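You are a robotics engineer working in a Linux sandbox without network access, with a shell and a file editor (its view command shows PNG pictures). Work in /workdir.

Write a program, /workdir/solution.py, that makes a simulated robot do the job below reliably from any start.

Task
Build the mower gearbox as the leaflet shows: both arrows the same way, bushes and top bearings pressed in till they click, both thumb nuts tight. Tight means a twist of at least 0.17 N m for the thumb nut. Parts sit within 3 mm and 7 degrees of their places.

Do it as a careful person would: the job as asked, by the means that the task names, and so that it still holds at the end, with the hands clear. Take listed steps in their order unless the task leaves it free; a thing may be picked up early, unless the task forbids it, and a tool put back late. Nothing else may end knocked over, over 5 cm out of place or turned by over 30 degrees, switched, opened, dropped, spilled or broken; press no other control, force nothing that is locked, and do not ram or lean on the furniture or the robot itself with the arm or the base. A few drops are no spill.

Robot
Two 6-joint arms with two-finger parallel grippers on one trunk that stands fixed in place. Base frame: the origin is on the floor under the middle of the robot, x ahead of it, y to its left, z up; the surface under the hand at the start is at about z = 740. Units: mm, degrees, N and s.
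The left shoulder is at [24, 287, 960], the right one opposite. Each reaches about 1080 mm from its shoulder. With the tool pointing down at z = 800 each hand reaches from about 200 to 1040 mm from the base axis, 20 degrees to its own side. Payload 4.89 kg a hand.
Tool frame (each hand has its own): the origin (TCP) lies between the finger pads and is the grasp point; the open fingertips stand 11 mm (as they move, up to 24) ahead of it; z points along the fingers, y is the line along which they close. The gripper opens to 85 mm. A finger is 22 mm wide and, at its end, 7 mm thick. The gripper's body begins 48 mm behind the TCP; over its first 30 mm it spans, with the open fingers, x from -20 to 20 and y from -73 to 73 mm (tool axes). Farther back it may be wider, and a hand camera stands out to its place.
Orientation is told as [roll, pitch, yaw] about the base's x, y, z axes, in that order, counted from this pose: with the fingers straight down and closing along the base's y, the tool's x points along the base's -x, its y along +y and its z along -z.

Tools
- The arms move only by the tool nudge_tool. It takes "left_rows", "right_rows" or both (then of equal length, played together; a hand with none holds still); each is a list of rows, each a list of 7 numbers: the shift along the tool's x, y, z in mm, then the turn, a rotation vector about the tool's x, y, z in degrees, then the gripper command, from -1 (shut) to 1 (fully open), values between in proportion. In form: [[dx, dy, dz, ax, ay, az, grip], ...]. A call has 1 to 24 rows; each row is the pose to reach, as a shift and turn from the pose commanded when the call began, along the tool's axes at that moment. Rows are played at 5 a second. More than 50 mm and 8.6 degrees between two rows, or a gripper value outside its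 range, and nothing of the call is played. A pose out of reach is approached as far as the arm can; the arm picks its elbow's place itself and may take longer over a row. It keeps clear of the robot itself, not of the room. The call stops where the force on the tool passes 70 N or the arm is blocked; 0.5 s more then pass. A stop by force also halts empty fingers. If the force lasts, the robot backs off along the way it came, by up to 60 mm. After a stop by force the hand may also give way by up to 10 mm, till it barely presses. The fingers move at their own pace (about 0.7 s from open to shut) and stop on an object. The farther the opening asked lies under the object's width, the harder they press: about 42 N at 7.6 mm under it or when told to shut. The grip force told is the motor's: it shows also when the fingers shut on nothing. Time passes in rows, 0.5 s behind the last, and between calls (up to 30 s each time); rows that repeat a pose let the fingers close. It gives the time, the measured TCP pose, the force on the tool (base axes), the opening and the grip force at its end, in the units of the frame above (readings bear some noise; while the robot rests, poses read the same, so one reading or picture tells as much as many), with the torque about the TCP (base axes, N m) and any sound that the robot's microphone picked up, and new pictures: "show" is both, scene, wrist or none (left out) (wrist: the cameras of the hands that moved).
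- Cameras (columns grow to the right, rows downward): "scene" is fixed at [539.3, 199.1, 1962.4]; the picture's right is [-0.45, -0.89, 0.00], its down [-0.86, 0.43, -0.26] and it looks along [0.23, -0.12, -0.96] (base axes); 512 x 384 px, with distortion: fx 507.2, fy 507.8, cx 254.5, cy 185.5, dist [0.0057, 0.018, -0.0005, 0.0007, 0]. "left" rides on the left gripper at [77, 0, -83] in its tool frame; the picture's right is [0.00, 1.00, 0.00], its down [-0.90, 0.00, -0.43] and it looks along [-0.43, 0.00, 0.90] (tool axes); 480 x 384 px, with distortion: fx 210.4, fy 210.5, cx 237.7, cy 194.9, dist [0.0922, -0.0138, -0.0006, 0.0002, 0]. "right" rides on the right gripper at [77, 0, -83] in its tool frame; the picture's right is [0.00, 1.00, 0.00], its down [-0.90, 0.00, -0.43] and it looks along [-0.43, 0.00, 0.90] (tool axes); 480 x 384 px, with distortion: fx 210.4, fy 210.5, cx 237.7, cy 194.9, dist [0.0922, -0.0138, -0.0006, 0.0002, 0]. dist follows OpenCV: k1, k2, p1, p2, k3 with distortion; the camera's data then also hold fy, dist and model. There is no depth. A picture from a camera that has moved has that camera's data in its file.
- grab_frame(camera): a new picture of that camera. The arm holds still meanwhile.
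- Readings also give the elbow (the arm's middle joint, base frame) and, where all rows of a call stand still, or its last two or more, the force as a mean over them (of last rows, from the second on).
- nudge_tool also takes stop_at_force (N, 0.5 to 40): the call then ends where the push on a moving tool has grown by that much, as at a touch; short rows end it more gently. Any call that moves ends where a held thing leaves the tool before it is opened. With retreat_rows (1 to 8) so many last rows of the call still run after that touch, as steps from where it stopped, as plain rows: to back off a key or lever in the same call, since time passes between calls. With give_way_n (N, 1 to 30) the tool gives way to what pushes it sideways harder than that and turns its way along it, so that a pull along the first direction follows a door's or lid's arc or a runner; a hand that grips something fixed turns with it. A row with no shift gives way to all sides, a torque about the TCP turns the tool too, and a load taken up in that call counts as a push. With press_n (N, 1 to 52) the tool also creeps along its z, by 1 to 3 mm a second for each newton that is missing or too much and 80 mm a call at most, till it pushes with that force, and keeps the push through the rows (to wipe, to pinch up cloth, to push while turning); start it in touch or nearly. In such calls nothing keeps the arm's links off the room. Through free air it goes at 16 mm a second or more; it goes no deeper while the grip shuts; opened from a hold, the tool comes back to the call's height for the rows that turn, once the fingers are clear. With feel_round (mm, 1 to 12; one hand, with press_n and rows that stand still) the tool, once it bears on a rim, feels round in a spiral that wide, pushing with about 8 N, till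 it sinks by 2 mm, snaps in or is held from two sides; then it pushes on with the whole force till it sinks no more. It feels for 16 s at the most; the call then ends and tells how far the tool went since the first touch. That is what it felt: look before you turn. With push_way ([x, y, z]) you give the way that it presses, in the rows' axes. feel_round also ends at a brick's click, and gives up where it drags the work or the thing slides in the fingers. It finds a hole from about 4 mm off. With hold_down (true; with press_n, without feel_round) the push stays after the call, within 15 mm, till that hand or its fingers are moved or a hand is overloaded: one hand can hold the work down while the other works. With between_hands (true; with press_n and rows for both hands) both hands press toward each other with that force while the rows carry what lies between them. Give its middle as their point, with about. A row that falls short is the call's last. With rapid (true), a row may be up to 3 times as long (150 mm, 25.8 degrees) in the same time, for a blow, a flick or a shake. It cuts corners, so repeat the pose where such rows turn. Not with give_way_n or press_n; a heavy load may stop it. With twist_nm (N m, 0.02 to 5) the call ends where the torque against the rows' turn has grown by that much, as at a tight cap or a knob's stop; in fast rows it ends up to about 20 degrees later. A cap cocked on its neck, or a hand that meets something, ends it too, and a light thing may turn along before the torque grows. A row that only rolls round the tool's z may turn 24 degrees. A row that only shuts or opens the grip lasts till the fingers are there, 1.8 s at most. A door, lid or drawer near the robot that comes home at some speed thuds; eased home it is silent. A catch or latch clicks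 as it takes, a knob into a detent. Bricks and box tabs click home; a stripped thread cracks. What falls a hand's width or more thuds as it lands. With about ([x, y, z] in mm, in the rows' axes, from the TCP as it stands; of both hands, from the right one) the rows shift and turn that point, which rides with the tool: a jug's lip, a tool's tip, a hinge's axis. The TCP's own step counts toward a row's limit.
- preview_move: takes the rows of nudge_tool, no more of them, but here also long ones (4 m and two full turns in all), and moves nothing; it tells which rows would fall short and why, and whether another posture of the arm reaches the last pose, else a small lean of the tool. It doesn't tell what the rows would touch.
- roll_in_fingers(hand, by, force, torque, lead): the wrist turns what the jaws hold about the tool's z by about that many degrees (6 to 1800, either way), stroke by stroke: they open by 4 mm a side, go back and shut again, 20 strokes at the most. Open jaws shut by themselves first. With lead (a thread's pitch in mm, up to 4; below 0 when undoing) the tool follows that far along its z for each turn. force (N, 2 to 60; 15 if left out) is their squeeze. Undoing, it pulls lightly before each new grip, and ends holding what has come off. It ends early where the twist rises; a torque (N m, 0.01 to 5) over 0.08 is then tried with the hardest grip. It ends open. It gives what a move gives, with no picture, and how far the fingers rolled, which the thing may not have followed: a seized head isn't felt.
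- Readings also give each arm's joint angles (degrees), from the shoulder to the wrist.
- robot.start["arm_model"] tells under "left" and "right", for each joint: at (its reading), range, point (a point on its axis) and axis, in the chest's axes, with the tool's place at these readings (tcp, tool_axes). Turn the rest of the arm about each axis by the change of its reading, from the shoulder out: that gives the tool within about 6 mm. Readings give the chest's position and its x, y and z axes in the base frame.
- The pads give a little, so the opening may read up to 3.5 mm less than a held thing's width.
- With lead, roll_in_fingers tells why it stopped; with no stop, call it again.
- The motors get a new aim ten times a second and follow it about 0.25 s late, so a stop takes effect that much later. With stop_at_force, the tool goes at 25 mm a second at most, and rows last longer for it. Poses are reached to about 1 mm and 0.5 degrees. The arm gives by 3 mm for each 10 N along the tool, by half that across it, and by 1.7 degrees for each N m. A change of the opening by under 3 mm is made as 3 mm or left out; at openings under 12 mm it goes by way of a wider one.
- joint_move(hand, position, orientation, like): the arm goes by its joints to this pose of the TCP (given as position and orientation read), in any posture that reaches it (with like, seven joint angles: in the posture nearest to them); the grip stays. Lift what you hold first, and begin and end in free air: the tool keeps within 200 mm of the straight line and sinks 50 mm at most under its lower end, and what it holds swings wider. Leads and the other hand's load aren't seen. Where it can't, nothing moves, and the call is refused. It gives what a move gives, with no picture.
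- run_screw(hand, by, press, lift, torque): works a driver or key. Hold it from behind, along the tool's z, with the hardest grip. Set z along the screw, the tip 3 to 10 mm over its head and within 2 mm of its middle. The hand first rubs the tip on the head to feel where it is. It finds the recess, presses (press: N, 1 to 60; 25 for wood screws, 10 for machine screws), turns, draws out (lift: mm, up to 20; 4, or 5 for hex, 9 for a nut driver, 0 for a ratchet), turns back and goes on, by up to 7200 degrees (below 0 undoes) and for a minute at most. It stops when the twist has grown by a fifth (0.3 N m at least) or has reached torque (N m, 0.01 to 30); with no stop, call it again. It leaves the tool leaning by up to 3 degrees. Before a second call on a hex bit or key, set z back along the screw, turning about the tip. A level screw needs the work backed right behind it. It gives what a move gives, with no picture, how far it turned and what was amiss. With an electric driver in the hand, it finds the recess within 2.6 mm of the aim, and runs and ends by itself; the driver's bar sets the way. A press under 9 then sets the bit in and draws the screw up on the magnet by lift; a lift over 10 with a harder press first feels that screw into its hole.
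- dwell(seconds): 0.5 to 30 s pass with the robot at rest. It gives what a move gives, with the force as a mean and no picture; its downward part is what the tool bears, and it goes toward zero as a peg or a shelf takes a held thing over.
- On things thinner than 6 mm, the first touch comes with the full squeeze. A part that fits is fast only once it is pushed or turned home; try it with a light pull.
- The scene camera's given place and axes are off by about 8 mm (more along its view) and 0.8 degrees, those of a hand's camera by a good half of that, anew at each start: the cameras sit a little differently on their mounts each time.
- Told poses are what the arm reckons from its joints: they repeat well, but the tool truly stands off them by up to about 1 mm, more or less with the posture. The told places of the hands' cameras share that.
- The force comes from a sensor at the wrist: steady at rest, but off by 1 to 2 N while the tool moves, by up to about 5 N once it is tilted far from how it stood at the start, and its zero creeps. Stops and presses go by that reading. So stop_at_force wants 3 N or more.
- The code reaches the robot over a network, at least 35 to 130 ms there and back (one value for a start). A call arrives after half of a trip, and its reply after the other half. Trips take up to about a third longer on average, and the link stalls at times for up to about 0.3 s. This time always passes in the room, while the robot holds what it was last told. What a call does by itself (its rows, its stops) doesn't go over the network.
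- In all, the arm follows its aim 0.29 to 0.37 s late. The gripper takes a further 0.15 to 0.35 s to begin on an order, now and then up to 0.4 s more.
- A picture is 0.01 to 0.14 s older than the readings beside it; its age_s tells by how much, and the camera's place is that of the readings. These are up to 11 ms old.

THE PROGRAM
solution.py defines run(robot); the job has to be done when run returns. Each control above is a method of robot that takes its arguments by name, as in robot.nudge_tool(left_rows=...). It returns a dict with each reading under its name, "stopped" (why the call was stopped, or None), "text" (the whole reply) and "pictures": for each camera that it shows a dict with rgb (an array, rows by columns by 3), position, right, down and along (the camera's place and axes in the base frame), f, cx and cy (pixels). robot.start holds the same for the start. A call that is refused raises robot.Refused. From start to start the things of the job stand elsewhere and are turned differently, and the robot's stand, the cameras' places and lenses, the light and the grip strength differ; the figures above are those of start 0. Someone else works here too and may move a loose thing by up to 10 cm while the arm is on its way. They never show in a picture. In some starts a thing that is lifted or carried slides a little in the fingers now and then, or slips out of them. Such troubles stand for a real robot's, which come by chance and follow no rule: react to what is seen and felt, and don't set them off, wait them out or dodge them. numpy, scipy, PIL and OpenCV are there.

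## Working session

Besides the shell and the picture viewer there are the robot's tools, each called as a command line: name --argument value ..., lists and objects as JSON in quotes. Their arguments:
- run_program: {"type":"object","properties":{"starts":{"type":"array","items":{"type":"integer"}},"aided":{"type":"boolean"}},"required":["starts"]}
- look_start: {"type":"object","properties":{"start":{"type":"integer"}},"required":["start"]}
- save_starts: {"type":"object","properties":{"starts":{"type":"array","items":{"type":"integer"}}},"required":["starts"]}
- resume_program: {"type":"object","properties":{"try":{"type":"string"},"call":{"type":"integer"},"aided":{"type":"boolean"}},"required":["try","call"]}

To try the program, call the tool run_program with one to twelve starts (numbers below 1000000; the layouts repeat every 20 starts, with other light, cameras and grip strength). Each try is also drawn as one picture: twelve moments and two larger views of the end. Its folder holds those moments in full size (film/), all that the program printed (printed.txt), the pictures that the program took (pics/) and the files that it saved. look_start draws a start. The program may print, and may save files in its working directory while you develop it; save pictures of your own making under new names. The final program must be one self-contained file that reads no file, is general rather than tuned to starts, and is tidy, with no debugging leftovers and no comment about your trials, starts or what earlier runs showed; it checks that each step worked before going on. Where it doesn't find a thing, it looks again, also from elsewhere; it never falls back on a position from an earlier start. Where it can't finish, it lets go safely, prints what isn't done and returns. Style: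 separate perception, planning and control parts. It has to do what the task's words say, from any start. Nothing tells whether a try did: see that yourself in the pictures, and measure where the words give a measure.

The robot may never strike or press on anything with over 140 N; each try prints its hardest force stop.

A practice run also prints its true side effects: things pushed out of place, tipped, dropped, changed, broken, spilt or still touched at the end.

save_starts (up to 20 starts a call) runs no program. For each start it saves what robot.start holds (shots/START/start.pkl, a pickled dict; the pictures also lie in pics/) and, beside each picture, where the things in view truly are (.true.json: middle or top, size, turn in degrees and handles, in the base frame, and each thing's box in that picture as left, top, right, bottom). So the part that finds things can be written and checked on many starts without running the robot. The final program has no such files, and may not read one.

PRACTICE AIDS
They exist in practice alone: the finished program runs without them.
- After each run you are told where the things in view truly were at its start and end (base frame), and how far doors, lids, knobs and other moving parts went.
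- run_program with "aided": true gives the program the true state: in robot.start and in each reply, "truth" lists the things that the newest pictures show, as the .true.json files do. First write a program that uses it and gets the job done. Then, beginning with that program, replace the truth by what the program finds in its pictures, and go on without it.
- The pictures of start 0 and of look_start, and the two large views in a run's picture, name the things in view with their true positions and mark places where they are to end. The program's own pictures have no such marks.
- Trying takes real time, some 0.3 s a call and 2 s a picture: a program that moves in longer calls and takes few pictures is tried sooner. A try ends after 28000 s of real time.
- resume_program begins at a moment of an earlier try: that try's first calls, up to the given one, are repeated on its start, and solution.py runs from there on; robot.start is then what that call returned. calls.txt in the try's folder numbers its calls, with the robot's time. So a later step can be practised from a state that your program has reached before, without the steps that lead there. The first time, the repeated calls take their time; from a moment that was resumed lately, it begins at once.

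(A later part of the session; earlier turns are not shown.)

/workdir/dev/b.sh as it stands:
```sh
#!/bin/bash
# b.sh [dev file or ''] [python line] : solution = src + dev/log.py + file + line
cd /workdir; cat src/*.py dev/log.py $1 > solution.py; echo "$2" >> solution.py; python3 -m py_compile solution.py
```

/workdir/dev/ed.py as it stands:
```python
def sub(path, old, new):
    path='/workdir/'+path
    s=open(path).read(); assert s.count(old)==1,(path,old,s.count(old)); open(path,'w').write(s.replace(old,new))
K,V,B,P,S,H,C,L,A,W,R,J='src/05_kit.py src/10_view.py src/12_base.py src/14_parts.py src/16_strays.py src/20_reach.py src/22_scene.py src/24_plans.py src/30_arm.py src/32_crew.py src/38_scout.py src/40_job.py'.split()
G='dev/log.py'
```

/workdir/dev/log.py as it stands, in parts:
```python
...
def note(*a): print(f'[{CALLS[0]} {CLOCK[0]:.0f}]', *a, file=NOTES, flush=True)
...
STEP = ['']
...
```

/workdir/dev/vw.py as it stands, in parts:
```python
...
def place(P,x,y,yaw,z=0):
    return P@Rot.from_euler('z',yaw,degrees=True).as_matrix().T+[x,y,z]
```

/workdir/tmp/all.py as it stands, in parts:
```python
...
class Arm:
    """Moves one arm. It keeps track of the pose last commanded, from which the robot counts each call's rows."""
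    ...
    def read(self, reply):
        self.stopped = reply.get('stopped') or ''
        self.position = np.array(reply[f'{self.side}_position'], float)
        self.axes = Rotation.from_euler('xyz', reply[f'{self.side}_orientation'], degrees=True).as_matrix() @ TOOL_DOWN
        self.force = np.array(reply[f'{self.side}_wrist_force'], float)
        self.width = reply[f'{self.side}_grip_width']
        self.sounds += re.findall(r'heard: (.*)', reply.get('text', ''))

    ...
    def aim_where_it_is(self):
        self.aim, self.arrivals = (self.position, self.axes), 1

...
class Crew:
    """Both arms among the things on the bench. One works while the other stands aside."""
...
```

```bash
cd /workdir; cat dev/mock.py; python3 dev/mock.py 0 | tail -12 | cut -c1-200
```

```text
exec(open('/workdir/dev/per.py').read())
import traceback
NAMES={'bronze bush':BUSH,'hollow dowel':DOWEL,'gear spacer':SPACER,'large gear':LARGE_GEAR,'double gear':DOUBLE_GEAR,'small gear':SMALL_GEAR,'top bearing':BEARING,'belt pulley':PULLEY,'thumb nut':NUT}
class Robot:
    class Refused(Exception): pass
    def __init__(s,n):
        s.start=pickle.load(open(f'/workdir/shots/{n%20}/start.pkl','rb')); s.clock=0
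        s.P={h:np.array(s.start[h+'_position'],float) for h in('left','right')}; s.R={h:TOOL_DOWN.copy() for h in s.P}; s.w={h:85. for h in s.P}; s.want=22
    def reply(s,stopped=None,text=''):
        r=dict(stopped=stopped,text=text,clock=s.clock)
        for h in s.P:
            r[h+'_position']=s.P[h]; r[h+'_orientation']=Rotation.from_matrix(s.R[h]@TOOL_DOWN).as_euler('xyz',degrees=True); r[h+'_wrist_force']=r[h+'_moment']=[0,0,0]; r[h+'_grip_width']=s.w[h]
        return r
    def nudge_tool(s,left_rows=None,right_rows=None,rapid=False,press_n=None,**k):
        h='left' if left_rows else 'right'; rows=np.array(left_rows or right_rows); assert len(rows)<=24
        prev=np.zeros(7); m=3 if rapid else 1
        arm=s.job.arms[h=='right']
        for r in rows:
            assert np.linalg.norm(r[:3]-prev[:3])<=50*m,'step'
            assert np.degrees((Rotation.from_rotvec(prev[3:6],degrees=True).inv()*Rotation.from_rotvec(r[3:6],degrees=True)).magnitude())<=8.6*m,'turn'
            prev=r
        s.P[h]=s.P[h]+s.R[h]@r[:3]; s.R[h]=s.R[h]@Rotation.from_rotvec(r[3:6],degrees=True).as_matrix()
        s.w[h]=(r[6]+1)*42.5 if r[6]>-1 else s.want; s.clock+=len(rows)/5+.6
        return s.reply(text='heard: snap' if press_n else '')
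    def roll_in_fingers(s,hand,**k):
        s.w[hand]=34; s.P[hand]=s.P[hand]-6.2*UP; s.clock+=160; return s.reply('the twist at the wrist rose to the torque asked for')
def stock(self):
    th={}
    for f in glob.glob(f'/workdir/shots/{N%20}/pics/*.true.json'):
        for t in json.load(open(f))['things']: th.setdefault((t['name'],round(t['centre'][0]/5),round(t['centre'][1]/5)),t)
    sc=self.scene; g=lambda n:[t for t in th.values() if t['name']==n]
    def fr(t): return Frame(np.r_[t['centre'][:2],740.]+6*heading(t['yaw']+180),t['yaw']+180)
    sc.base=fr(g('gearbox base')[0]); sc.cover=fr(g('gearbox cover')[0])
    L=np.r_[g('long shaft')[0]['centre'][:2],740.]; S=min((np.r_[t['centre'][:2],740.] for t in g('short shaft')),key=lambda p:apart(p,L))
    sc.rack=Frame(S,np.degrees(np.arctan2(*(L-S)[1::-1])))
    sc.loose=[Part(seat.kind, sc.rack.point(RACK_HOLES[k], 0, RACK_FLOOR)) for k, seat in enumerate(SHAFT_SEATS)]
    sc.loose+=[Part(NAMES[t['name']],np.r_[t['centre'][:2],740.]) for t in th.values() if t['name'] in NAMES]
    sc.leaflet=(np.array([1085.,-200,740]),np.array([1075.,250,740]))
    rng=np.random.default_rng(N)
    for k in sc.missing():
        while True:
            p=np.array([rng.uniform(615,1000),rng.uniform(-450,200),740])
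            if np.linalg.norm((sc.obstacles()-p)[:,:2],axis=1).min()>k.radius+22: break
        sc.loose.append(Part(k,p))
Scout.take_stock=stock
Arm.look=lambda s:None
Scout.confirm_part=lambda s,part,g:s.crew.go(g.arm,g.look,g.hold.opening)
def measure(s,body,arm,pose,opening=None): s.crew.go(arm,pose,opening); s.measured_by=arm; return getattr(s.scene,body.name)
Scout.measure=measure
EV=[]
_c=Crew.close_on
def close_on(s,arm,hold,foot,yaw):
    arm.robot.want=hold.width; EV.append(f'{arm.side[0]}{int(hold.width)}'+(f'/{int(hold.tilt)}' if hold.tilt else '')); _c(s,arm,hold,foot,yaw)
Crew.close_on=close_on
_s=Crew.set_down
def sd(s,*a): EV[-1]+='*'; _s(s,*a)
Crew.set_down=sd
_b=Crew.bear_on
Crew.bear_on=lambda s,*a:_b(s,*a)*0
_sl=Crew.slide
def sl(s,f,g,shift): r=_sl(s,f,g,shift); EV[-1]+=str(shift[:2].astype(int)); return r
Crew.slide=sl
_i=Job.__init__
def init(s,robot): _i(s,robot); robot.job=s
Job.__init__=init
for N in map(int,sys.argv[1:]) if __name__=='__main__' and 'NOMAIN' not in globals() else []:
    t0=time.time(); EV.clear(); r=Robot(N); print('==',N,end=' ')
    try: run(r)
    except Exception: print(traceback.format_exc()[-700:])
    print('  ',' '.join(EV),'clock',round(r.clock),'cpu',round(time.time()-t0))
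  File "/workdir/tmp/all.py", line 2051, in search_part
    guesses = [guess.part for guess in find_strays(views, part.kind, part.foot, ground)]
                                       ~~~~~~~~~~~^^^^^^^^^^^^^^^^^^^^^^^^^^^^^^^^^^^^^
  File "/workdir/tmp/all.py", line 1024, in find_strays
    specks = Chart(views, partial(tint, kind.metal), level, 7 + 2 * int(kind.radius / 3)).peaks(60)
             ~~~~~^^^^^^^^^^^^^^^^^^^^^^^^^^^^^^^^^^^^^^^^^^^^^^^^^^^^^^^^^^^^^^^^^^^^^^^
  File "/workdir/tmp/all.py", line 537, in __init__
    steep = (view.eye[2] - z) / np.linalg.norm(points - view.eye, axis=-1)
             ^^^^^^^^
AttributeError: 'NoneType' object has no attribute 'eye'

   l22/-10* l23* r80[-140   80] r22* clock 99 cpu 3
```

```bash
cd /workdir; python3 - <<'E'
exec(open('/workdir/dev/ed.py').read())
sub('dev/mock.py',"_b=Crew.bear_on\n","_l=Crew.lower\nCrew.lower=lambda s,arm,place,yaw,end,c:_l(s,arm,place,yaw,end+4.5 if end>0 else 0,c)\n_b=Crew.bear_on\n")
E
cat > dev/slip.py <<'E'

# forced slips: the fingers open a little while a part is carried
SLIP = dict(p=0.35, kinds=None, due=None, seen=set(), rng=None, most=99)
_lift = Crew.lift
def _lifted(self, arm):
    if SLIP['rng'] is None: SLIP['rng'] = np.random.default_rng(int(abs(self.scene.base.place[0] * 100)))
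    rng, key = SLIP['rng'], (len(self.scene.filled), arm.hold.kind.name)
    SLIP['due'] = None
    if key not in SLIP['seen'] and SLIP['most'] > 0 and STEP[0] == arm.hold.kind.name:
        SLIP['seen'].add(key)
        p = SLIP['p'] if SLIP['kinds'] is None else SLIP['kinds'].get(arm.hold.kind.name, 0)
        if rng.random() < p: SLIP['due'] = int(rng.integers(3, 22)); SLIP['most'] -= 1
    return _lift(self, arm)
Crew.lift = _lifted
_acall = Arm.call
def _slipping(self, control, **kw):
    key = f'{self.side}_rows'
    if SLIP['due'] is None or not self.hold or control != 'nudge_tool' or 'press_n' in kw: return _acall(self, control, **kw)
    rows = kw[key]
    if SLIP['due'] >= len(rows):
        SLIP['due'] -= len(rows); return _acall(self, control, **kw)
    i, SLIP['due'] = SLIP['due'], None
    grip = 2 * (self.hold.width + 7) / 85 - 1
    rows = [list(r) for r in (rows + rows[-1:] * 3)[:i + 4]][:24]
    for r in rows[i:]: r[6] = grip
    _acall(self, control, **{**kw, key: rows})
    self.aim_where_it_is()
    _acall(self, 'nudge_tool', **{key: [[0, 0, 0, 0, 0, 0, -1]] * 2})
    note('FORCED SLIP', self.hold.kind.name, 'foot', self.held_foot, 'w', self.width)
    self.stopped = 'the held thing left the tool'
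Arm.call = _slipping
E
for s in 0 3 7 12; do python3 dev/mock.py $s | tail -2 | cut -c1-250; done; dev/b.sh dev/slip.py; cp -r src tmp/src_024
```

```text
== 0 The gearbox is built.
   l22/-10* l23* r80[-140   80] r22 r22 l22 l12 l12/-10 l10 l10 l10 l18 l22 l22 l22 r42 r23 l23 l24 r24 r24 r22 clock 936 cpu 9
== 3 The gearbox is built.
   r22* r12* r22* r24* l80[-70  20] l22 l22 l22/-19 l12 l12 l10 l10/-10 l10/-10 l18 l22 l22 l22 r42 r23 r23 r24 r24 r24 r22 clock 940 cpu 14
== 7 The gearbox is built.
   l80[-20   0] l22 l22 l22/-10 l12 l12 l10 l10 l10 l18 l22 l22 l22 r42/-16 r23 l23 r24 r24 r24 r22 clock 886 cpu 8
== 12 The gearbox is built.
   l22* l23* l80/-8[-150   90] l22 l22 l22 l12 l12 l10 l10 l10/-10 l18 l22 l22 l22 r42 r23 l23 l24 r24 l24/-10 r22 clock 927 cpu 7
```

run_program --starts '[0,1,2,3,5,7]' --aided true

```text
start 0: the program ran to its end; ended at 1170 s after 454 calls; force stops 0; side effects: none; picture: runs/024_start0/film.png
truly, at the start (base frame, mm): gearbox base middle [877.0, -93.0, 783.0], turned 3.0 degrees; long shaft middle [873.0, 214.0, 793.0], turned -61.0 degrees; short shaft middle [893.0, 179.0, 783.0], turned -61.0 degrees; short shaft middle [912.0, 144.0, 783.0], turned -61.0 degrees; gear spacer middle [620.0, 157.0, 746.0], turned -111.0 degrees; large gear middle [759.0, 596.0, 752.0], turned -103.0 degrees; double gear middle [717.0, 454.0, 756.0], turned 126.0 degrees; small gear middle [634.0, 340.0, 750.0], turned 124.0 degrees; gearbox cover middle [918.0, -306.0, 768.0], turned 166.0 degrees; hollow dowel middle [719.0, 308.0, 751.0], turned -96.0 degrees; hollow dowel middle [979.0, 263.0, 751.0], turned -133.0 degrees; belt pulley middle [744.0, -326.0, 751.0], turned -168.0 degrees; bronze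 bush middle [916.0, 6.0, 749.0], turned -116.0 degrees; bronze bush middle [645.0, 90.0, 749.0], turned 92.0 degrees; bronze bush middle [741.0, 119.0, 749.0], turned 80.0 degrees; top bearing middle [736.0, -237.0, 748.0], turned 147.0 degrees
truly, at the end (base frame, mm): gearbox base middle [748.0, -13.0, 783.0], turned 2.0 degrees; long shaft middle [806.0, -81.0, 756.0], turned 12.0 degrees; short shaft middle [893.0, 179.0, 783.0], turned -61.0 degrees; short shaft middle [912.0, 144.0, 783.0], turned -61.0 degrees; gear spacer middle [620.0, 157.0, 746.0], turned -111.0 degrees; large gear middle [759.0, 596.0, 752.0], turned -103.0 degrees; double gear middle [717.0, 454.0, 756.0], turned 126.0 degrees; small gear middle [634.0, 340.0, 750.0], turned 124.0 degrees; gearbox cover middle [918.0, -306.0, 768.0], turned 166.0 degrees; belt pulley middle [744.0, -326.0, 751.0], turned -168.0 degrees; bronze bush middle [785.0, -12.0, 757.0], turned -152.0 degrees; bronze bush middle [699.0, -15.0, 757.0], turned 92.0 degrees; bronze bush middle [742.0, -13.0, 757.0], turned -67.0 degrees; top bearing middle [736.0, -237.0, 748.0], turned 147.0 degrees; top bearing middle [952.0, 58.0, 748.0], turned 83.0 degrees; top bearing middle [614.0, -170.0, 748.0], turned -7.0 degrees
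long shaft: the long shaft has slipped out of the fingers
long shaft: there is no way to take the long shaft
long shaft: there is no way to take the long shaft
long shaft: there is no way to take the long shaft
long shaft: there is no way to take the long shaft
long shaft: there is no way to take the long shaft
long shaft: there is no way to take the long shaft
long shaft: there is no way to take the long shaft
long shaft: there is no way to take the long shaft
long shaft: there is no way to take the long shaft
long shaft: there is no way to take the long shaft
long shaft: there is no way to take the long shaft
Stopped at the long shaft: it went wrong too often. Not done: long shaft, short shaft, short shaft, spacer, large gear, double gear, small gear, check of the bushes, cover, thumb nut, thumb nut, top bearing, top bearing, top bearing, pulley.
clock 1169.9 cpu 328

start 1: the program ran to its end; ended at 3665 s after 1703 calls; force stops 0; side effects: none; picture: runs/024_start1/film.png
truly, at the start (base frame, mm): gearbox base middle [816.0, -38.0, 783.0], turned -87.0 degrees; long shaft middle [1012.0, 208.0, 793.0], turned -68.0 degrees; short shaft middle [1027.0, 171.0, 783.0], turned -68.0 degrees; short shaft middle [1042.0, 134.0, 783.0], turned -68.0 degrees; gear spacer middle [911.0, 318.0, 746.0], turned -6.0 degrees; large gear middle [688.0, 194.0, 752.0], turned -9.0 degrees; double gear middle [778.0, 267.0, 756.0], turned -11.0 degrees; small gear middle [816.0, 193.0, 750.0], turned 176.0 degrees; gearbox cover middle [812.0, -407.0, 768.0], turned 66.0 degrees; hollow dowel middle [998.0, -23.0, 751.0], turned -93.0 degrees; hollow dowel middle [706.0, -75.0, 751.0], turned 30.0 degrees; belt pulley middle [852.0, -239.0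, 751.0], turned -13.0 degrees; bronze bush middle [846.0, 257.0, 749.0], turned -21.0 degrees; bronze bush middle [899.0, 49.0, 749.0], turned -100.0 degrees; bronze bush middle [698.0, 26.0, 749.0], turned 49.0 degrees; top bearing middle [703.0, -114.0, 748.0], turned 18.0 degrees
truly, at the end (base frame, mm): 
bush: the fingers did not find the bush
bush: the bush has slipped out of the fingers
bush: the bush is not yet ready to be taken
bush: the bush is not yet ready to be taken
bush: the bush is not yet ready to be taken
bush: the bush is not yet ready to be taken
bush: the bush is not yet ready to be taken
bush: the bush is not yet ready to be taken
bush: the bush is not yet ready to be taken
bush: the bush is not yet ready to be taken
bush: the bush is not yet ready to be taken
bush: the bush is not yet ready to be taken
bush: the bush is not yet ready to be taken
Stopped at the bush: it went wrong too often. Not done: bush, bush, dowel, dowel, long shaft, short shaft, short shaft, spacer, large gear, double gear, small gear, check of the bushes, cover, thumb nut, thumb nut, top bearing, top bearing, top bearing, pulley.
clock 3664.7 cpu 793

start 2: the program ran to its end; ended at 3124 s after 1417 calls; force stops 0; side effects: none; picture: runs/024_start2/film.png
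truly, at the start (base frame, mm): gearbox base middle [932.0, -42.0, 783.0], turned 62.0 degrees; long shaft middle [930.0, 230.0, 793.0], turned -97.0 degrees; short shaft middle [925.0, 190.0, 783.0], turned -97.0 degrees; short shaft middle [920.0, 151.0, 783.0], turned -97.0 degrees; gear spacer middle [860.0, 245.0, 746.0], turned -55.0 degrees; large gear middle [689.0, 237.0, 752.0], turned 73.0 degrees; double gear middle [1046.0, 270.0, 756.0], turned -92.0 degrees; small gear middle [801.0, 184.0, 750.0], turned -154.0 degrees; gearbox cover middle [949.0, -367.0, 768.0], turned -67.0 degrees; hollow dowel middle [637.0, 117.0, 751.0], turned -95.0 degrees; hollow dowel middle [794.0, -22.0, 751.0], turned 149.0 degrees; belt pulley middle [738.0, -460.0, 751.0], turned 23.0 degrees; bronze bush middle [806.0, 262.0, 749.0], turned 129.0 degrees; bronze bush middle [794.0, 400.0, 749.0], turned 129.0 degrees; bronze bush middle [768.0, 326.0, 749.0], turned 63.0 degrees; top bearing middle [783.0, 74.0, 748.0], turned 149.0 degrees
truly, at the end (base frame, mm): gearbox base middle [789.0, -58.0, 783.0], turned 59.0 degrees; long shaft middle [930.0, 230.0, 793.0], turned -97.0 degrees; short shaft middle [925.0, 190.0, 783.0], turned -97.0 degrees; short shaft middle [920.0, 151.0, 783.0], turned -97.0 degrees; gear spacer middle [860.0, 245.0, 746.0], turned -55.0 degrees; large gear middle [689.0, 237.0, 752.0], turned 73.0 degrees; double gear middle [1046.0, 270.0, 756.0], turned -92.0 degrees; small gear middle [801.0, 184.0, 750.0], turned -154.0 degrees; gearbox cover middle [949.0, -367.0, 768.0], turned -67.0 degrees; hollow dowel middle [637.0, 117.0, 751.0], turned -95.0 degrees; hollow dowel middle [728.0, 18.0, 751.0], turned 140.0 degrees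; belt pulley middle [738.0, -460.0, 751.0], turned 23.0 degrees; bronze bush middle [764.0, -100.0, 757.0], turned -166.0 degrees; bronze bush middle [794.0, 400.0, 749.0], turned 129.0 degrees; bronze bush middle [728.0, 327.0, 749.0], turned -58.0 degrees; top bearing middle [753.0, 78.0, 748.0], turned 140.0 degrees
base: the fingers did not find the dowel
bush: the bush has slipped out of the fingers
bush: the bush is not yet ready to be taken
bush: the bush has slipped out of the fingers
bush: the bush has slipped out of the fingers
bush: the bush is not yet ready to be taken
bush: the bush has slipped out of the fingers
bush: the bush is not yet ready to be taken
bush: the bush is not yet ready to be taken
bush: the bush is not yet ready to be taken
bush: the bush is not yet ready to be taken
bush: the bush is not yet ready to be taken
bush: the fingers did not find the bush
Stopped at the bush: it went wrong too often. Not done: bush, bush, dowel, dowel, long shaft, short shaft, short shaft, spacer, large gear, double gear, small gear, check of the bushes, cover, thumb nut, thumb nut, top bearing, top bearing, top bearing, pulley.
clock 3124.3 cpu 657

start 3: the program ran to its end; ended at 3695 s after 1717 calls; force stops 0; side effects: none; picture: runs/024_start3/film.png
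truly, at the start (base frame, mm): gearbox base middle [844.0, -40.0, 783.0], turned -95.0 degrees; long shaft middle [941.0, 252.0, 793.0], turned -95.0 degrees; short shaft middle [938.0, 212.0, 783.0], turned -95.0 degrees; short shaft middle [934.0, 172.0, 783.0], turned -95.0 degrees; gear spacer middle [895.0, 331.0, 746.0], turned 146.0 degrees; large gear middle [687.0, 43.0, 752.0], turned -5.0 degrees; double gear middle [747.0, 241.0, 756.0], turned -25.0 degrees; small gear middle [843.0, 311.0, 750.0], turned 65.0 degrees; gearbox cover middle [927.0, -311.0, 768.0], turned -90.0 degrees; hollow dowel middle [750.0, 41.0, 751.0], turned -47.0 degrees; hollow dowel middle [873.0, 236.0, 751.0], turned 37.0 degrees; belt pulley middle [715.0, -130.0, 751.0], turned 5.0 degrees; bronze bush middle [817.0, 179.0, 749.0], turned 97.0 degrees; bronze bush middle [941.0, 19.0, 749.0], turned 13.0 degrees; bronze bush middle [668.0, -62.0, 749.0], turned 175.0 degrees; top bearing middle [725.0, -362.0, 748.0], turned -62.0 degrees
truly, at the end (base frame, mm): 
bush: the bush has slipped out of the fingers
bush: the bush has slipped out of the fingers
bush: the bush is not yet ready to be taken
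bush: the bush is not yet ready to be taken
bush: the bush is not yet ready to be taken
bush: the bush is not yet ready to be taken
bush: the bush is not yet ready to be taken
bush: the bush is not yet ready to be taken
bush: the bush is not yet ready to be taken
bush: the bush is not yet ready to be taken
bush: the bush is not yet ready to be taken
bush: the bush is not yet ready to be taken
bush: the bush is not yet ready to be taken
Stopped at the bush: it went wrong too often. Not done: bush, bush, dowel, dowel, long shaft, short shaft, short shaft, spacer, large gear, double gear, small gear, check of the bushes, cover, thumb nut, thumb nut, top bearing, top bearing, top bearing, pulley.
clock 3694.6 cpu 777

start 5: the program ran to its end; ended at 1958 s after 835 calls; force stops 0; side effects: none; picture: runs/024_start5/film.png
truly, at the start (base frame, mm): gearbox base middle [814.0, -8.0, 783.0], turned 179.0 degrees; long shaft middle [920.0, 190.0, 793.0], turned -90.0 degrees; short shaft middle [920.0, 150.0, 783.0], turned -90.0 degrees; short shaft middle [920.0, 110.0, 783.0], turned -90.0 degrees; gear spacer middle [995.0, 64.0, 746.0], turned -126.0 degrees; large gear middle [973.0, 314.0, 752.0], turned -176.0 degrees; double gear middle [721.0, 319.0, 756.0], turned 128.0 degrees; small gear middle [1007.0, 164.0, 750.0], turned 40.0 degrees; gearbox cover middle [828.0, -316.0, 768.0], turned 92.0 degrees; hollow dowel middle [859.0, -106.0, 751.0], turned -15.0 degrees; hollow dowel middle [907.0, -196.0, 751.0], turned 40.0 degrees; belt pulley middle [746.0, -539.0, 751.0], turned 74.0 degrees; bronze bush middle [677.0, -245.0, 749.0], turned 150.0 degrees; bronze bush middle [894.0, 274.0, 749.0], turned 79.0 degrees; bronze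 bush middle [744.0, 96.0, 749.0], turned 70.0 degrees; top bearing middle [929.0, -255.0, 748.0], turned -19.0 degrees
truly, at the end (base frame, mm): 
bush: the bush has slipped out of the fingers
bush: the fingers did not find the bush
bush: the fingers did not find the bush
bush: the fingers did not find the bush
bush: the fingers did not find the bush
bush: the fingers did not find the bush
bush: the fingers did not find the bush
bush: the fingers did not find the bush
bush: the bush is not yet ready to be taken
bush: the fingers did not find the bush
bush: the fingers did not find the bush
bush: the fingers did not find the bush
Stopped at the bush: it went wrong too often. Not done: bush, bush, dowel, dowel, long shaft, short shaft, short shaft, spacer, large gear, double gear, small gear, check of the bushes, cover, thumb nut, thumb nut, top bearing, top bearing, top bearing, pulley.
clock 1957.7 cpu 481

start 7: the program ran to its end; ended at 3444 s after 1537 calls; force stops 1, the hardest at 70 N; side effects: none; picture: runs/024_start7/film.png
truly, at the start (base frame, mm): gearbox base middle [770.0, 81.0, 783.0], turned -38.0 degrees; long shaft middle [914.0, 445.0, 793.0], turned -85.0 degrees; short shaft middle [917.0, 405.0, 783.0], turned -85.0 degrees; short shaft middle [920.0, 365.0, 783.0], turned -85.0 degrees; gear spacer middle [649.0, 275.0, 746.0], turned -81.0 degrees; large gear middle [758.0, 475.0, 752.0], turned -99.0 degrees; double gear middle [811.0, 267.0, 756.0], turned 44.0 degrees; small gear middle [687.0, 535.0, 750.0], turned -88.0 degrees; gearbox cover middle [979.0, -221.0, 768.0], turned -10.0 degrees; hollow dowel middle [692.0, 347.0, 751.0], turned -114.0 degrees; hollow dowel middle [678.0, 237.0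, 751.0], turned 67.0 degrees; belt pulley middle [746.0, -151.0, 751.0], turned -9.0 degrees; bronze bush middle [943.0, 284.0, 749.0], turned 56.0 degrees; bronze bush middle [895.0, 662.0, 749.0], turned -129.0 degrees; bronze bush middle [925.0, 108.0, 749.0], turned -82.0 degrees; top bearing middle [869.0, -117.0, 748.0], turned 0.0 degrees
truly, at the end (base frame, mm): 
bush: the bush has slipped out of the fingers
bush: the bush is not yet ready to be taken
bush: the bush is not yet ready to be taken
bush: the bush is not yet ready to be taken
bush: the bush is not yet ready to be taken
bush: the bush is not yet ready to be taken
bush: the bush is not yet ready to be taken
bush: the bush is not yet ready to be taken
bush: the bush is not yet ready to be taken
bush: the fingers did not find the bush
bush: the fingers did not find the bush
bush: the bush is not yet ready to be taken
Stopped at the bush: it went wrong too often. Not done: bush, bush, dowel, dowel, long shaft, short shaft, short shaft, spacer, large gear, double gear, small gear, check of the bushes, cover, thumb nut, thumb nut, top bearing, top bearing, top bearing, pulley.
clock 3443.7 cpu 746
```

```bash
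cd /workdir; sed -n '/FORCED SLIP/,$p' runs/024_start1/notes.txt | grep -v -E "strays|lowered" | head -36 | cut -c1-190
```

```text
[181 324] FORCED SLIP bush foot [837.8 234.1 850.2] w 0.0
[184 329] PRINT bush: the bush has slipped out of the fingers
[197 360]   examined 3 bush [834.3 214.9 740. ] yaw 0 tilt 180 0.72 1.54 truth ([834.0, 216.0, 749.0], 180)
[201 372]   picked left bush yaw 220 tilt -7.0 lean 180 w 20.8 [0.6 0.3 0.4] tips 3.9
[207 384]   set down [837. 354. 740.] -135 -7
[220 414]   examined 3 bush [837.5 352.8 740. ] yaw 0 tilt 180 0.74 1.62 truth ([837.0, 354.0, 749.0], 180)
[224 423]   picked left bush yaw 100 tilt -7.0 lean 180 w 21.6 [-0.7  0.1 -0.2] tips 3.6
[230 434]   set down [837. 354. 740.] 105 -7
[243 465]   examined 3 bush [837. 355. 740.] yaw 0 tilt 180 0.74 1.6 truth ([836.0, 356.0, 749.0], 180)
[247 474]   picked left bush yaw 120 tilt -7.0 lean 180 w 21.1 [-0.9 -0.1 -0.3] tips 3.6
[253 485]   set down [837. 354. 740.] 125 -7
[266 517]   examined 3 bush [837.8 354.2 740. ] yaw 0 tilt 180 0.67 1.55 truth ([837.0, 355.0, 749.0], 180)
[270 526]   picked left bush yaw 160 tilt -7.0 lean 180 w 21.1 [-0.7 -0.1  0. ] tips 3.8
[276 536]   set down [837. 354. 740.] 165 -7
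[289 570]   examined 3 bush [836.2 354.5 740. ] yaw 0 tilt 180 0.72 1.6 truth ([836.0, 355.0, 749.0], 180)
[293 579]   picked left bush yaw 80 tilt -7.0 lean 180 w 21.6 [-0.4  0.  -0.2] tips 4.0
[299 589]   set down [837. 354. 740.] 85 -7
[312 619]   examined 3 bush [838.2 355.  740. ] yaw 0 tilt 180 0.73 1.6 truth ([838.0, 356.0, 749.0], 180)
[316 628]   picked left bush yaw 40 tilt -7.0 lean 180 w 22.1 [-0.5 -0.4 -0.4] tips 4.1
[322 639]   set down [837. 354. 740.] 45 -7
[322 639] PRINT bush: the bush is not yet ready to be taken
[335 669]   examined 3 bush [837.2 353.2 740. ] yaw 0 tilt 180 0.75 1.63 truth ([837.0, 354.0, 749.0], 180)
[339 678]   picked left bush yaw 100 tilt -7.0 lean 180 w 20.8 [-0.9  0.3 -0.3] tips 4.3
[345 689]   set down [837. 354. 740.] 105 -7
[358 722]   examined 3 bush [837.8 354.  740. ] yaw 0 tilt 180 0.72 1.59 truth []
[362 731]   picked left bush yaw 160 tilt -7.0 lean 180 w 21.6 [-0.5  0.8 -0.5] tips 3.9
[368 741]   set down [837. 354. 740.] 165 -7
[381 775]   examined 3 bush [834.8 354.5 740. ] yaw 0 tilt 180 0.72 1.59 truth []
[385 785]   picked left bush yaw 120 tilt -7.0 lean 180 w 22.1 [-0.5  0.1 -0.7] tips 3.9
[391 795]   set down [837. 354. 740.] 125 -7
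[404 826]   examined 3 bush [837.  353.8 740. ] yaw 0 tilt 180 0.74 1.61 truth []
[408 836]   picked left bush yaw 100 tilt -7.0 lean 180 w 21.6 [-0.4  0.2 -0.9] tips 3.9
[414 846]   set down [837. 354. 740.] 105 -7
[427 877]   examined 3 bush [837.8 354.8 740. ] yaw 0 tilt 180 0.75 1.64 truth ([837.0, 356.0, 749.0], 180)
[431 886]   picked left bush yaw 100 tilt -7.0 lean 180 w 21.6 [-0.5 -0.3 -0.8] tips 3.8
[437 897]   set down [837. 354. 740.] 105 -7
```

```bash
cd /workdir; for s in 5 7; do echo "### $s"; sed -n '/has slipped/,$p' runs/024_start$s/notes.txt | grep -v -E "strays|lowered" | head -20 | cut -c1-190; done; echo "### 0"; sed -n '/has slipped/,$p' runs/024_start0/notes.txt | head -6 | cut -c1-300
```

```text
### 5
[138 245] PRINT bush: the bush has slipped out of the fingers
[151 274]   examined 3 bush [ 759.  -170.5  740. ] yaw 0 tilt 180 0.65 1.53 truth ([758.0, -171.0, 749.0], 180)
[157 288] PRINT bush: the fingers did not find the bush
[170 322]   examined 3 bush [ 759.2 -169.5  740. ] yaw 0 tilt 180 0.63 1.37 truth ([759.0, -170.0, 749.0], 180)
[174 333]   picked left bush yaw 100 tilt -7.0 lean 180 w 22.1 [ 0.1 -0.2  0.2] tips 3.9
[180 344]   set down [ 717. -138.  740.] 109 -7
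[193 378]   examined 3 bush [ 717.8 -138.   740. ] yaw 0 tilt 180 0.71 1.61 truth ([717.0, -139.0, 749.0], 180)
[199 393] PRINT bush: the fingers did not find the bush
[212 425]   examined 3 bush [ 718.2 -139.   740. ] yaw 0 tilt 180 0.69 1.47 truth []
[216 436]   picked left bush yaw 20 tilt -7.0 lean 180 w 21.6 [0.2 0.1 0.4] tips 4.0
[222 447]   set down [ 717. -138.  740.] 29 -7
[235 482]   examined 3 bush [ 717.  -138.2  740. ] yaw 0 tilt 180 0.69 1.58 truth ([717.0, -139.0, 749.0], 180)
[239 494]   picked left bush yaw 40 tilt -7.0 lean 180 w 22.1 [-0.3  0.3  0.7] tips 3.7
[245 505]   set down [ 717. -138.  740.] 49 -7
[258 539]   examined 3 bush [ 717.  -138.5  740. ] yaw 0 tilt 180 0.67 1.56 truth ([716.0, -139.0, 749.0], 180)
[262 550]   picked left bush yaw 100 tilt -7.0 lean 180 w 20.8 [-0.3 -0.2  0.4] tips 4.3
[268 562]   set down [ 717. -138.  740.] 109 -7
[281 596]   examined 3 bush [ 718. -138.  740.] yaw 0 tilt 180 0.7 1.6 truth ([718.0, -138.0, 749.0], 180)
[285 606]   picked left bush yaw 80 tilt -7.0 lean 180 w 20.8 [-0.6 -0.3  3.1] tips 5.7
[291 618]   set down [ 717. -138.  740.] 89 -7
### 7
[141 246] PRINT bush: the bush has slipped out of the fingers
[154 275]   examined 3 bush [939.5 287.8 740. ] yaw 0 tilt 180 0.75 1.56 truth ([939.0, 287.0, 749.0], 180)
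[158 285]   picked left bush yaw 60 tilt -7.0 lean 180 w 21.1 [-0.7 -0.7 -0.2] tips 3.6
[164 296]   set down [849. 162. 740.] 51 -7
[177 328]   examined 3 bush [850.  161.8 740. ] yaw 0 tilt 180 0.75 1.58 truth ([849.0, 161.0, 749.0], 180)
[181 338]   picked left bush yaw 120 tilt -7.0 lean 180 w 20.9 [-0.5 -0.3 -0.2] tips 3.9
[187 349]   set down [849. 162. 740.] 111 -7
[200 383]   examined 3 bush [849.5 163.  740. ] yaw 0 tilt 180 0.78 1.65 truth ([849.0, 163.0, 749.0], 180)
[204 393]   picked left bush yaw 80 tilt -7.0 lean 180 w 21.1 [-0.9  0.2  0.2] tips 3.9
[210 404]   set down [849. 162. 740.] 71 -7
[223 438]   examined 3 bush [849.8 162.2 740. ] yaw 0 tilt 180 0.74 1.62 truth ([849.0, 162.0, 749.0], 180)
[227 447]   picked left bush yaw 100 tilt -7.0 lean 180 w 20.9 [ 0.  -0.6  0.5] tips 4.2
[233 458]   set down [849. 162. 740.] 91 -7
[246 493]   examined 3 bush [849.8 161.5 740. ] yaw 0 tilt 180 0.76 1.64 truth ([849.0, 161.0, 749.0], 180)
[250 503]   picked left bush yaw 100 tilt -7.0 lean 180 w 21.1 [-0.5 -0.3  0.1] tips 4.0
[256 513]   set down [849. 162. 740.] 91 -7
[269 547]   examined 3 bush [849.2 162.5 740. ] yaw 0 tilt 180 0.75 1.61 truth ([849.0, 162.0, 749.0], 180)
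[273 556]   picked left bush yaw 20 tilt -7.0 lean 180 w 21.1 [-0.3  0.3 -0.9] tips 3.7
[279 567]   set down [849. 162. 740.] 11 -7
[279 567] PRINT bush: the bush is not yet ready to be taken
### 0
[259 487] PRINT long shaft: the long shaft has slipped out of the fingers
[266 498]   rack None Frame(place=array([892.28, 178.19, 740.  ]), yaw=119.21274282618064)
[266 498]   strays long shaft 3 last [793.46 -12.   740.  ] [('long shaft [804.  -83.  740.7] yaw 262 tilt 73', 0.42, 0.94), ('long shaft [719.8 -59.8 746.2] yaw 2 tilt 90', 0.51, 0.91), ('long shaft [706.8 -60.2 746.8] yaw 2 tilt 90', 0.52, 0.91)]
[272 539]   examined 3 long shaft [802.5 -82.  740. ] yaw 261 tilt 74 0.46 0.91 truth ([806.0, -81.0, 756.0], 104)
[278 554]   examined 3 long shaft [719.2 -60.  744. ] yaw 3 tilt 90 0.48 0.95 truth ([806.0, -81.0, 756.0], 104)
[329 631]   body [892.32 178.01 740.12] 118.96 moved [ 0.05 -0.19  0.12] -0.25 0.8 259
```

```bash
cd /workdir; echo "### 7"; grep -n -B4 -A4 -E "force.*70|passed|!!.*force" runs/024_start7/notes.txt | cut -c1-220 | head -24; echo "### 2"; sed -n '/bush has slipped/,$p' runs/024_start2/notes.txt | grep -E "SLIP|PRINT|picked|!!|examined" | awk '{k=$0; gsub(/[-0-9.\[\] ]/,"",k); if (c[k]++<4) print}' | cut -c1-200 | head -30; echo "### 3";  sed -n '/FORCED/,$p' runs/024_start3/notes.txt | grep -v -E "strays|lowered" | head -12 | cut -c1-200; echo '### 5'; sed -n 150,158p runs/024_start5/calls.txt | cut -c1-250
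```

```text
### 7
300-[1377 3085]   lowered 0.0 end -3.5 yaw 111 F [ 0.5 -0.9 -0.1] w 20.9
301-[1379 3087]   set down [849. 162. 740.] 111 -7
302-[1386 3100]   strays bush 3 last [849. 162. 740.] [('bush [850.2 161.5 740. ] yaw 0 tilt 180', 0.73, 1.59), ('bush [717.5 112.  763.8] yaw 178 tilt 88', 0.42, 0.98), ('bush [920.8 -54.8 741.2] yaw 92 tilt 95', 0.48, 
303-[1392 3118]   examined 3 bush [850.5 161.2 740. ] yaw 0 tilt 180 0.76 1.63 truth ([849.0, 161.0, 749.0], 180)
304:[1396 3127]    !! left nudge_tool [852.5, 154.8, 774.6] [0.7, -0.2, 5.8] 14.4 [] stopped in row 2 (left hand): the force on the tool passed its limit at 70 N (the readings are from after the stop) []
305-[1398 3130] PRINT bush: the fingers did not find the bush
306-[1405 3142]   strays bush 3 last [850.5  161.25 740.  ] [('bush [852.5 162.5 740. ] yaw 0 tilt 180', 0.66, 1.41), ('bush [924.2 -58.5 740. ] yaw 78 tilt 94', 0.5, 1.3), ('bush [717.5 115.  763.8] yaw 208 tilt 87', 0.
307-[1411 3159]   examined 3 bush [852.2 161.8 740. ] yaw 0 tilt 180 0.75 1.5 truth ([851.0, 162.0, 749.0], 180)
308-[1415 3168]   picked left bush yaw 140 tilt -7.0 lean 180 w 21.1 [ 0.1 -0.8  0.5] tips 3.6
### 2
[185 334] PRINT bush: the bush has slipped out of the fingers
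[198 366]   examined 3 bush [723.5 333.  740. ] yaw 0 tilt 180 0.69 1.56 truth ([724.0, 333.0, 749.0], 180)
[202 376]   picked left bush yaw 20 tilt -7.0 lean 180 w 21.3 [-0.3 -0.4  0.5] tips 3.8
[221 419]   examined 3 bush [717.  342.5 740. ] yaw 0 tilt 180 0.72 1.6 truth ([718.0, 342.0, 749.0], 180)
[225 428]   picked left bush yaw 100 tilt -7.0 lean 180 w 21.3 [0.8 0.  0.1] tips 3.9
[244 472]   examined 3 bush [716.5 342.5 740. ] yaw 0 tilt 180 0.68 1.55 truth ([717.0, 342.0, 749.0], 180)
[248 482]   picked left bush yaw 140 tilt -7.0 lean 180 w 21.3 [ 0.1 -1.2  0.1] tips 4.1
[267 526]   examined 3 bush [716.5 341.  740. ] yaw 0 tilt 180 0.69 1.56 truth ([717.0, 341.0, 749.0], 180)
[271 535]   picked left bush yaw 100 tilt -7.0 lean 180 w 21.7 [-0.8 -1.   0.9] tips 4.3
[290 579]   examined 3 bush [716.2 342.  740. ] yaw 0 tilt 180 0.67 1.55 truth []
[323 652] PRINT bush: the bush is not yet ready to be taken
[336 685]   examined 3 bush [716.5 342.5 740. ] yaw 0 tilt 180 0.71 1.59 truth []
[359 741]   examined 3 bush [717.2 342.  740. ] yaw 0 tilt 180 0.73 1.61 truth []
[382 794]   examined 3 bush [716.2 342.  740. ] yaw 0 tilt 180 0.71 1.59 truth []
[389 808] PRINT bush: the bush has slipped out of the fingers
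[453 957]    !! left nudge_tool [729.1, 323.5, 803.2] [-0.8, -1.1, -0.9] 0.0 [] stopped in row 6 (left hand): the held thing left the tool []
[456 961] PRINT bush: the bush has slipped out of the fingers
[594 1285] PRINT bush: the bush is not yet ready to be taken
[681 1486]    !! left nudge_tool [735.8, 325.1, 803.2] [-1.4, -0.1, -0.5] 0.0 [] stopped in row 6 (left hand): the held thing left the tool []
[684 1490] PRINT bush: the bush has slipped out of the fingers
[822 1800] PRINT bush: the bush is not yet ready to be taken
[960 2105] PRINT bush: the bush is not yet ready to be taken
[1416 3120] PRINT bush: the fingers did not find the bush
[1416 3120] PRINT Stopped at the bush: it went wrong too often. Not done: bush, bush, dowel, dowel, long shaft, short shaft, short shaft, spacer, large gear, double gear, small gear, check of the bush
[1417 3124] PRINT clock 3124.3 cpu 657
### 3
[147 250] FORCED SLIP bush foot [770.66 -65.04 849.4 ] w 0.0
[150 254] PRINT bush: the bush has slipped out of the fingers
[163 282]   examined 3 bush [782.   -3.2 758. ] yaw 0 tilt 0 0.8 1.68 truth ([782.0, -4.0, 767.0], 0)
[166 287]   locate bush [667.56 -61.2  740.  ] moved [-0.5  -0.26  0.  ]
[169 293]   picked left bush yaw 137 tilt 0 lean 0 w 21.2 [-0.1  1.3  0. ] tips 10.5
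[172 300]    truth in hand bronze bush [ 0.38 -0.14  0.4 ] tilt 1 
[172 300]   body [775.56 -14.5  739.87] 84.86 moved [-0.04  0.08 -0.13] 0.04 0.78 161
[182 318]   bears 1.12 F [0.3 0.9 1.2] w 13.9
[183 320]    !! left nudge_tool [780.8, 28.1, 790.4] [-1.2, 0.9, 20.8] 14.8 ['snap']  []
[183 320]   pressed True 26.03 F [-1.2  0.9 20.8] w 14.8
[186 325] STEP bush cpu 44
[189 328]   locate bush [781.83  -3.45 758.  ] moved [-0.17 -0.2   0.  ]
### 5
150 274.4 s nudge_tool
151 274.6 s grab_frame
152 278.8 s nudge_tool
153 281.0 s nudge_tool
154 283.4 s nudge_tool
155 285.1 s nudge_tool
156 287.3 s nudge_tool
157 288.5 s nudge_tool
158 289.9 s nudge_tool
```

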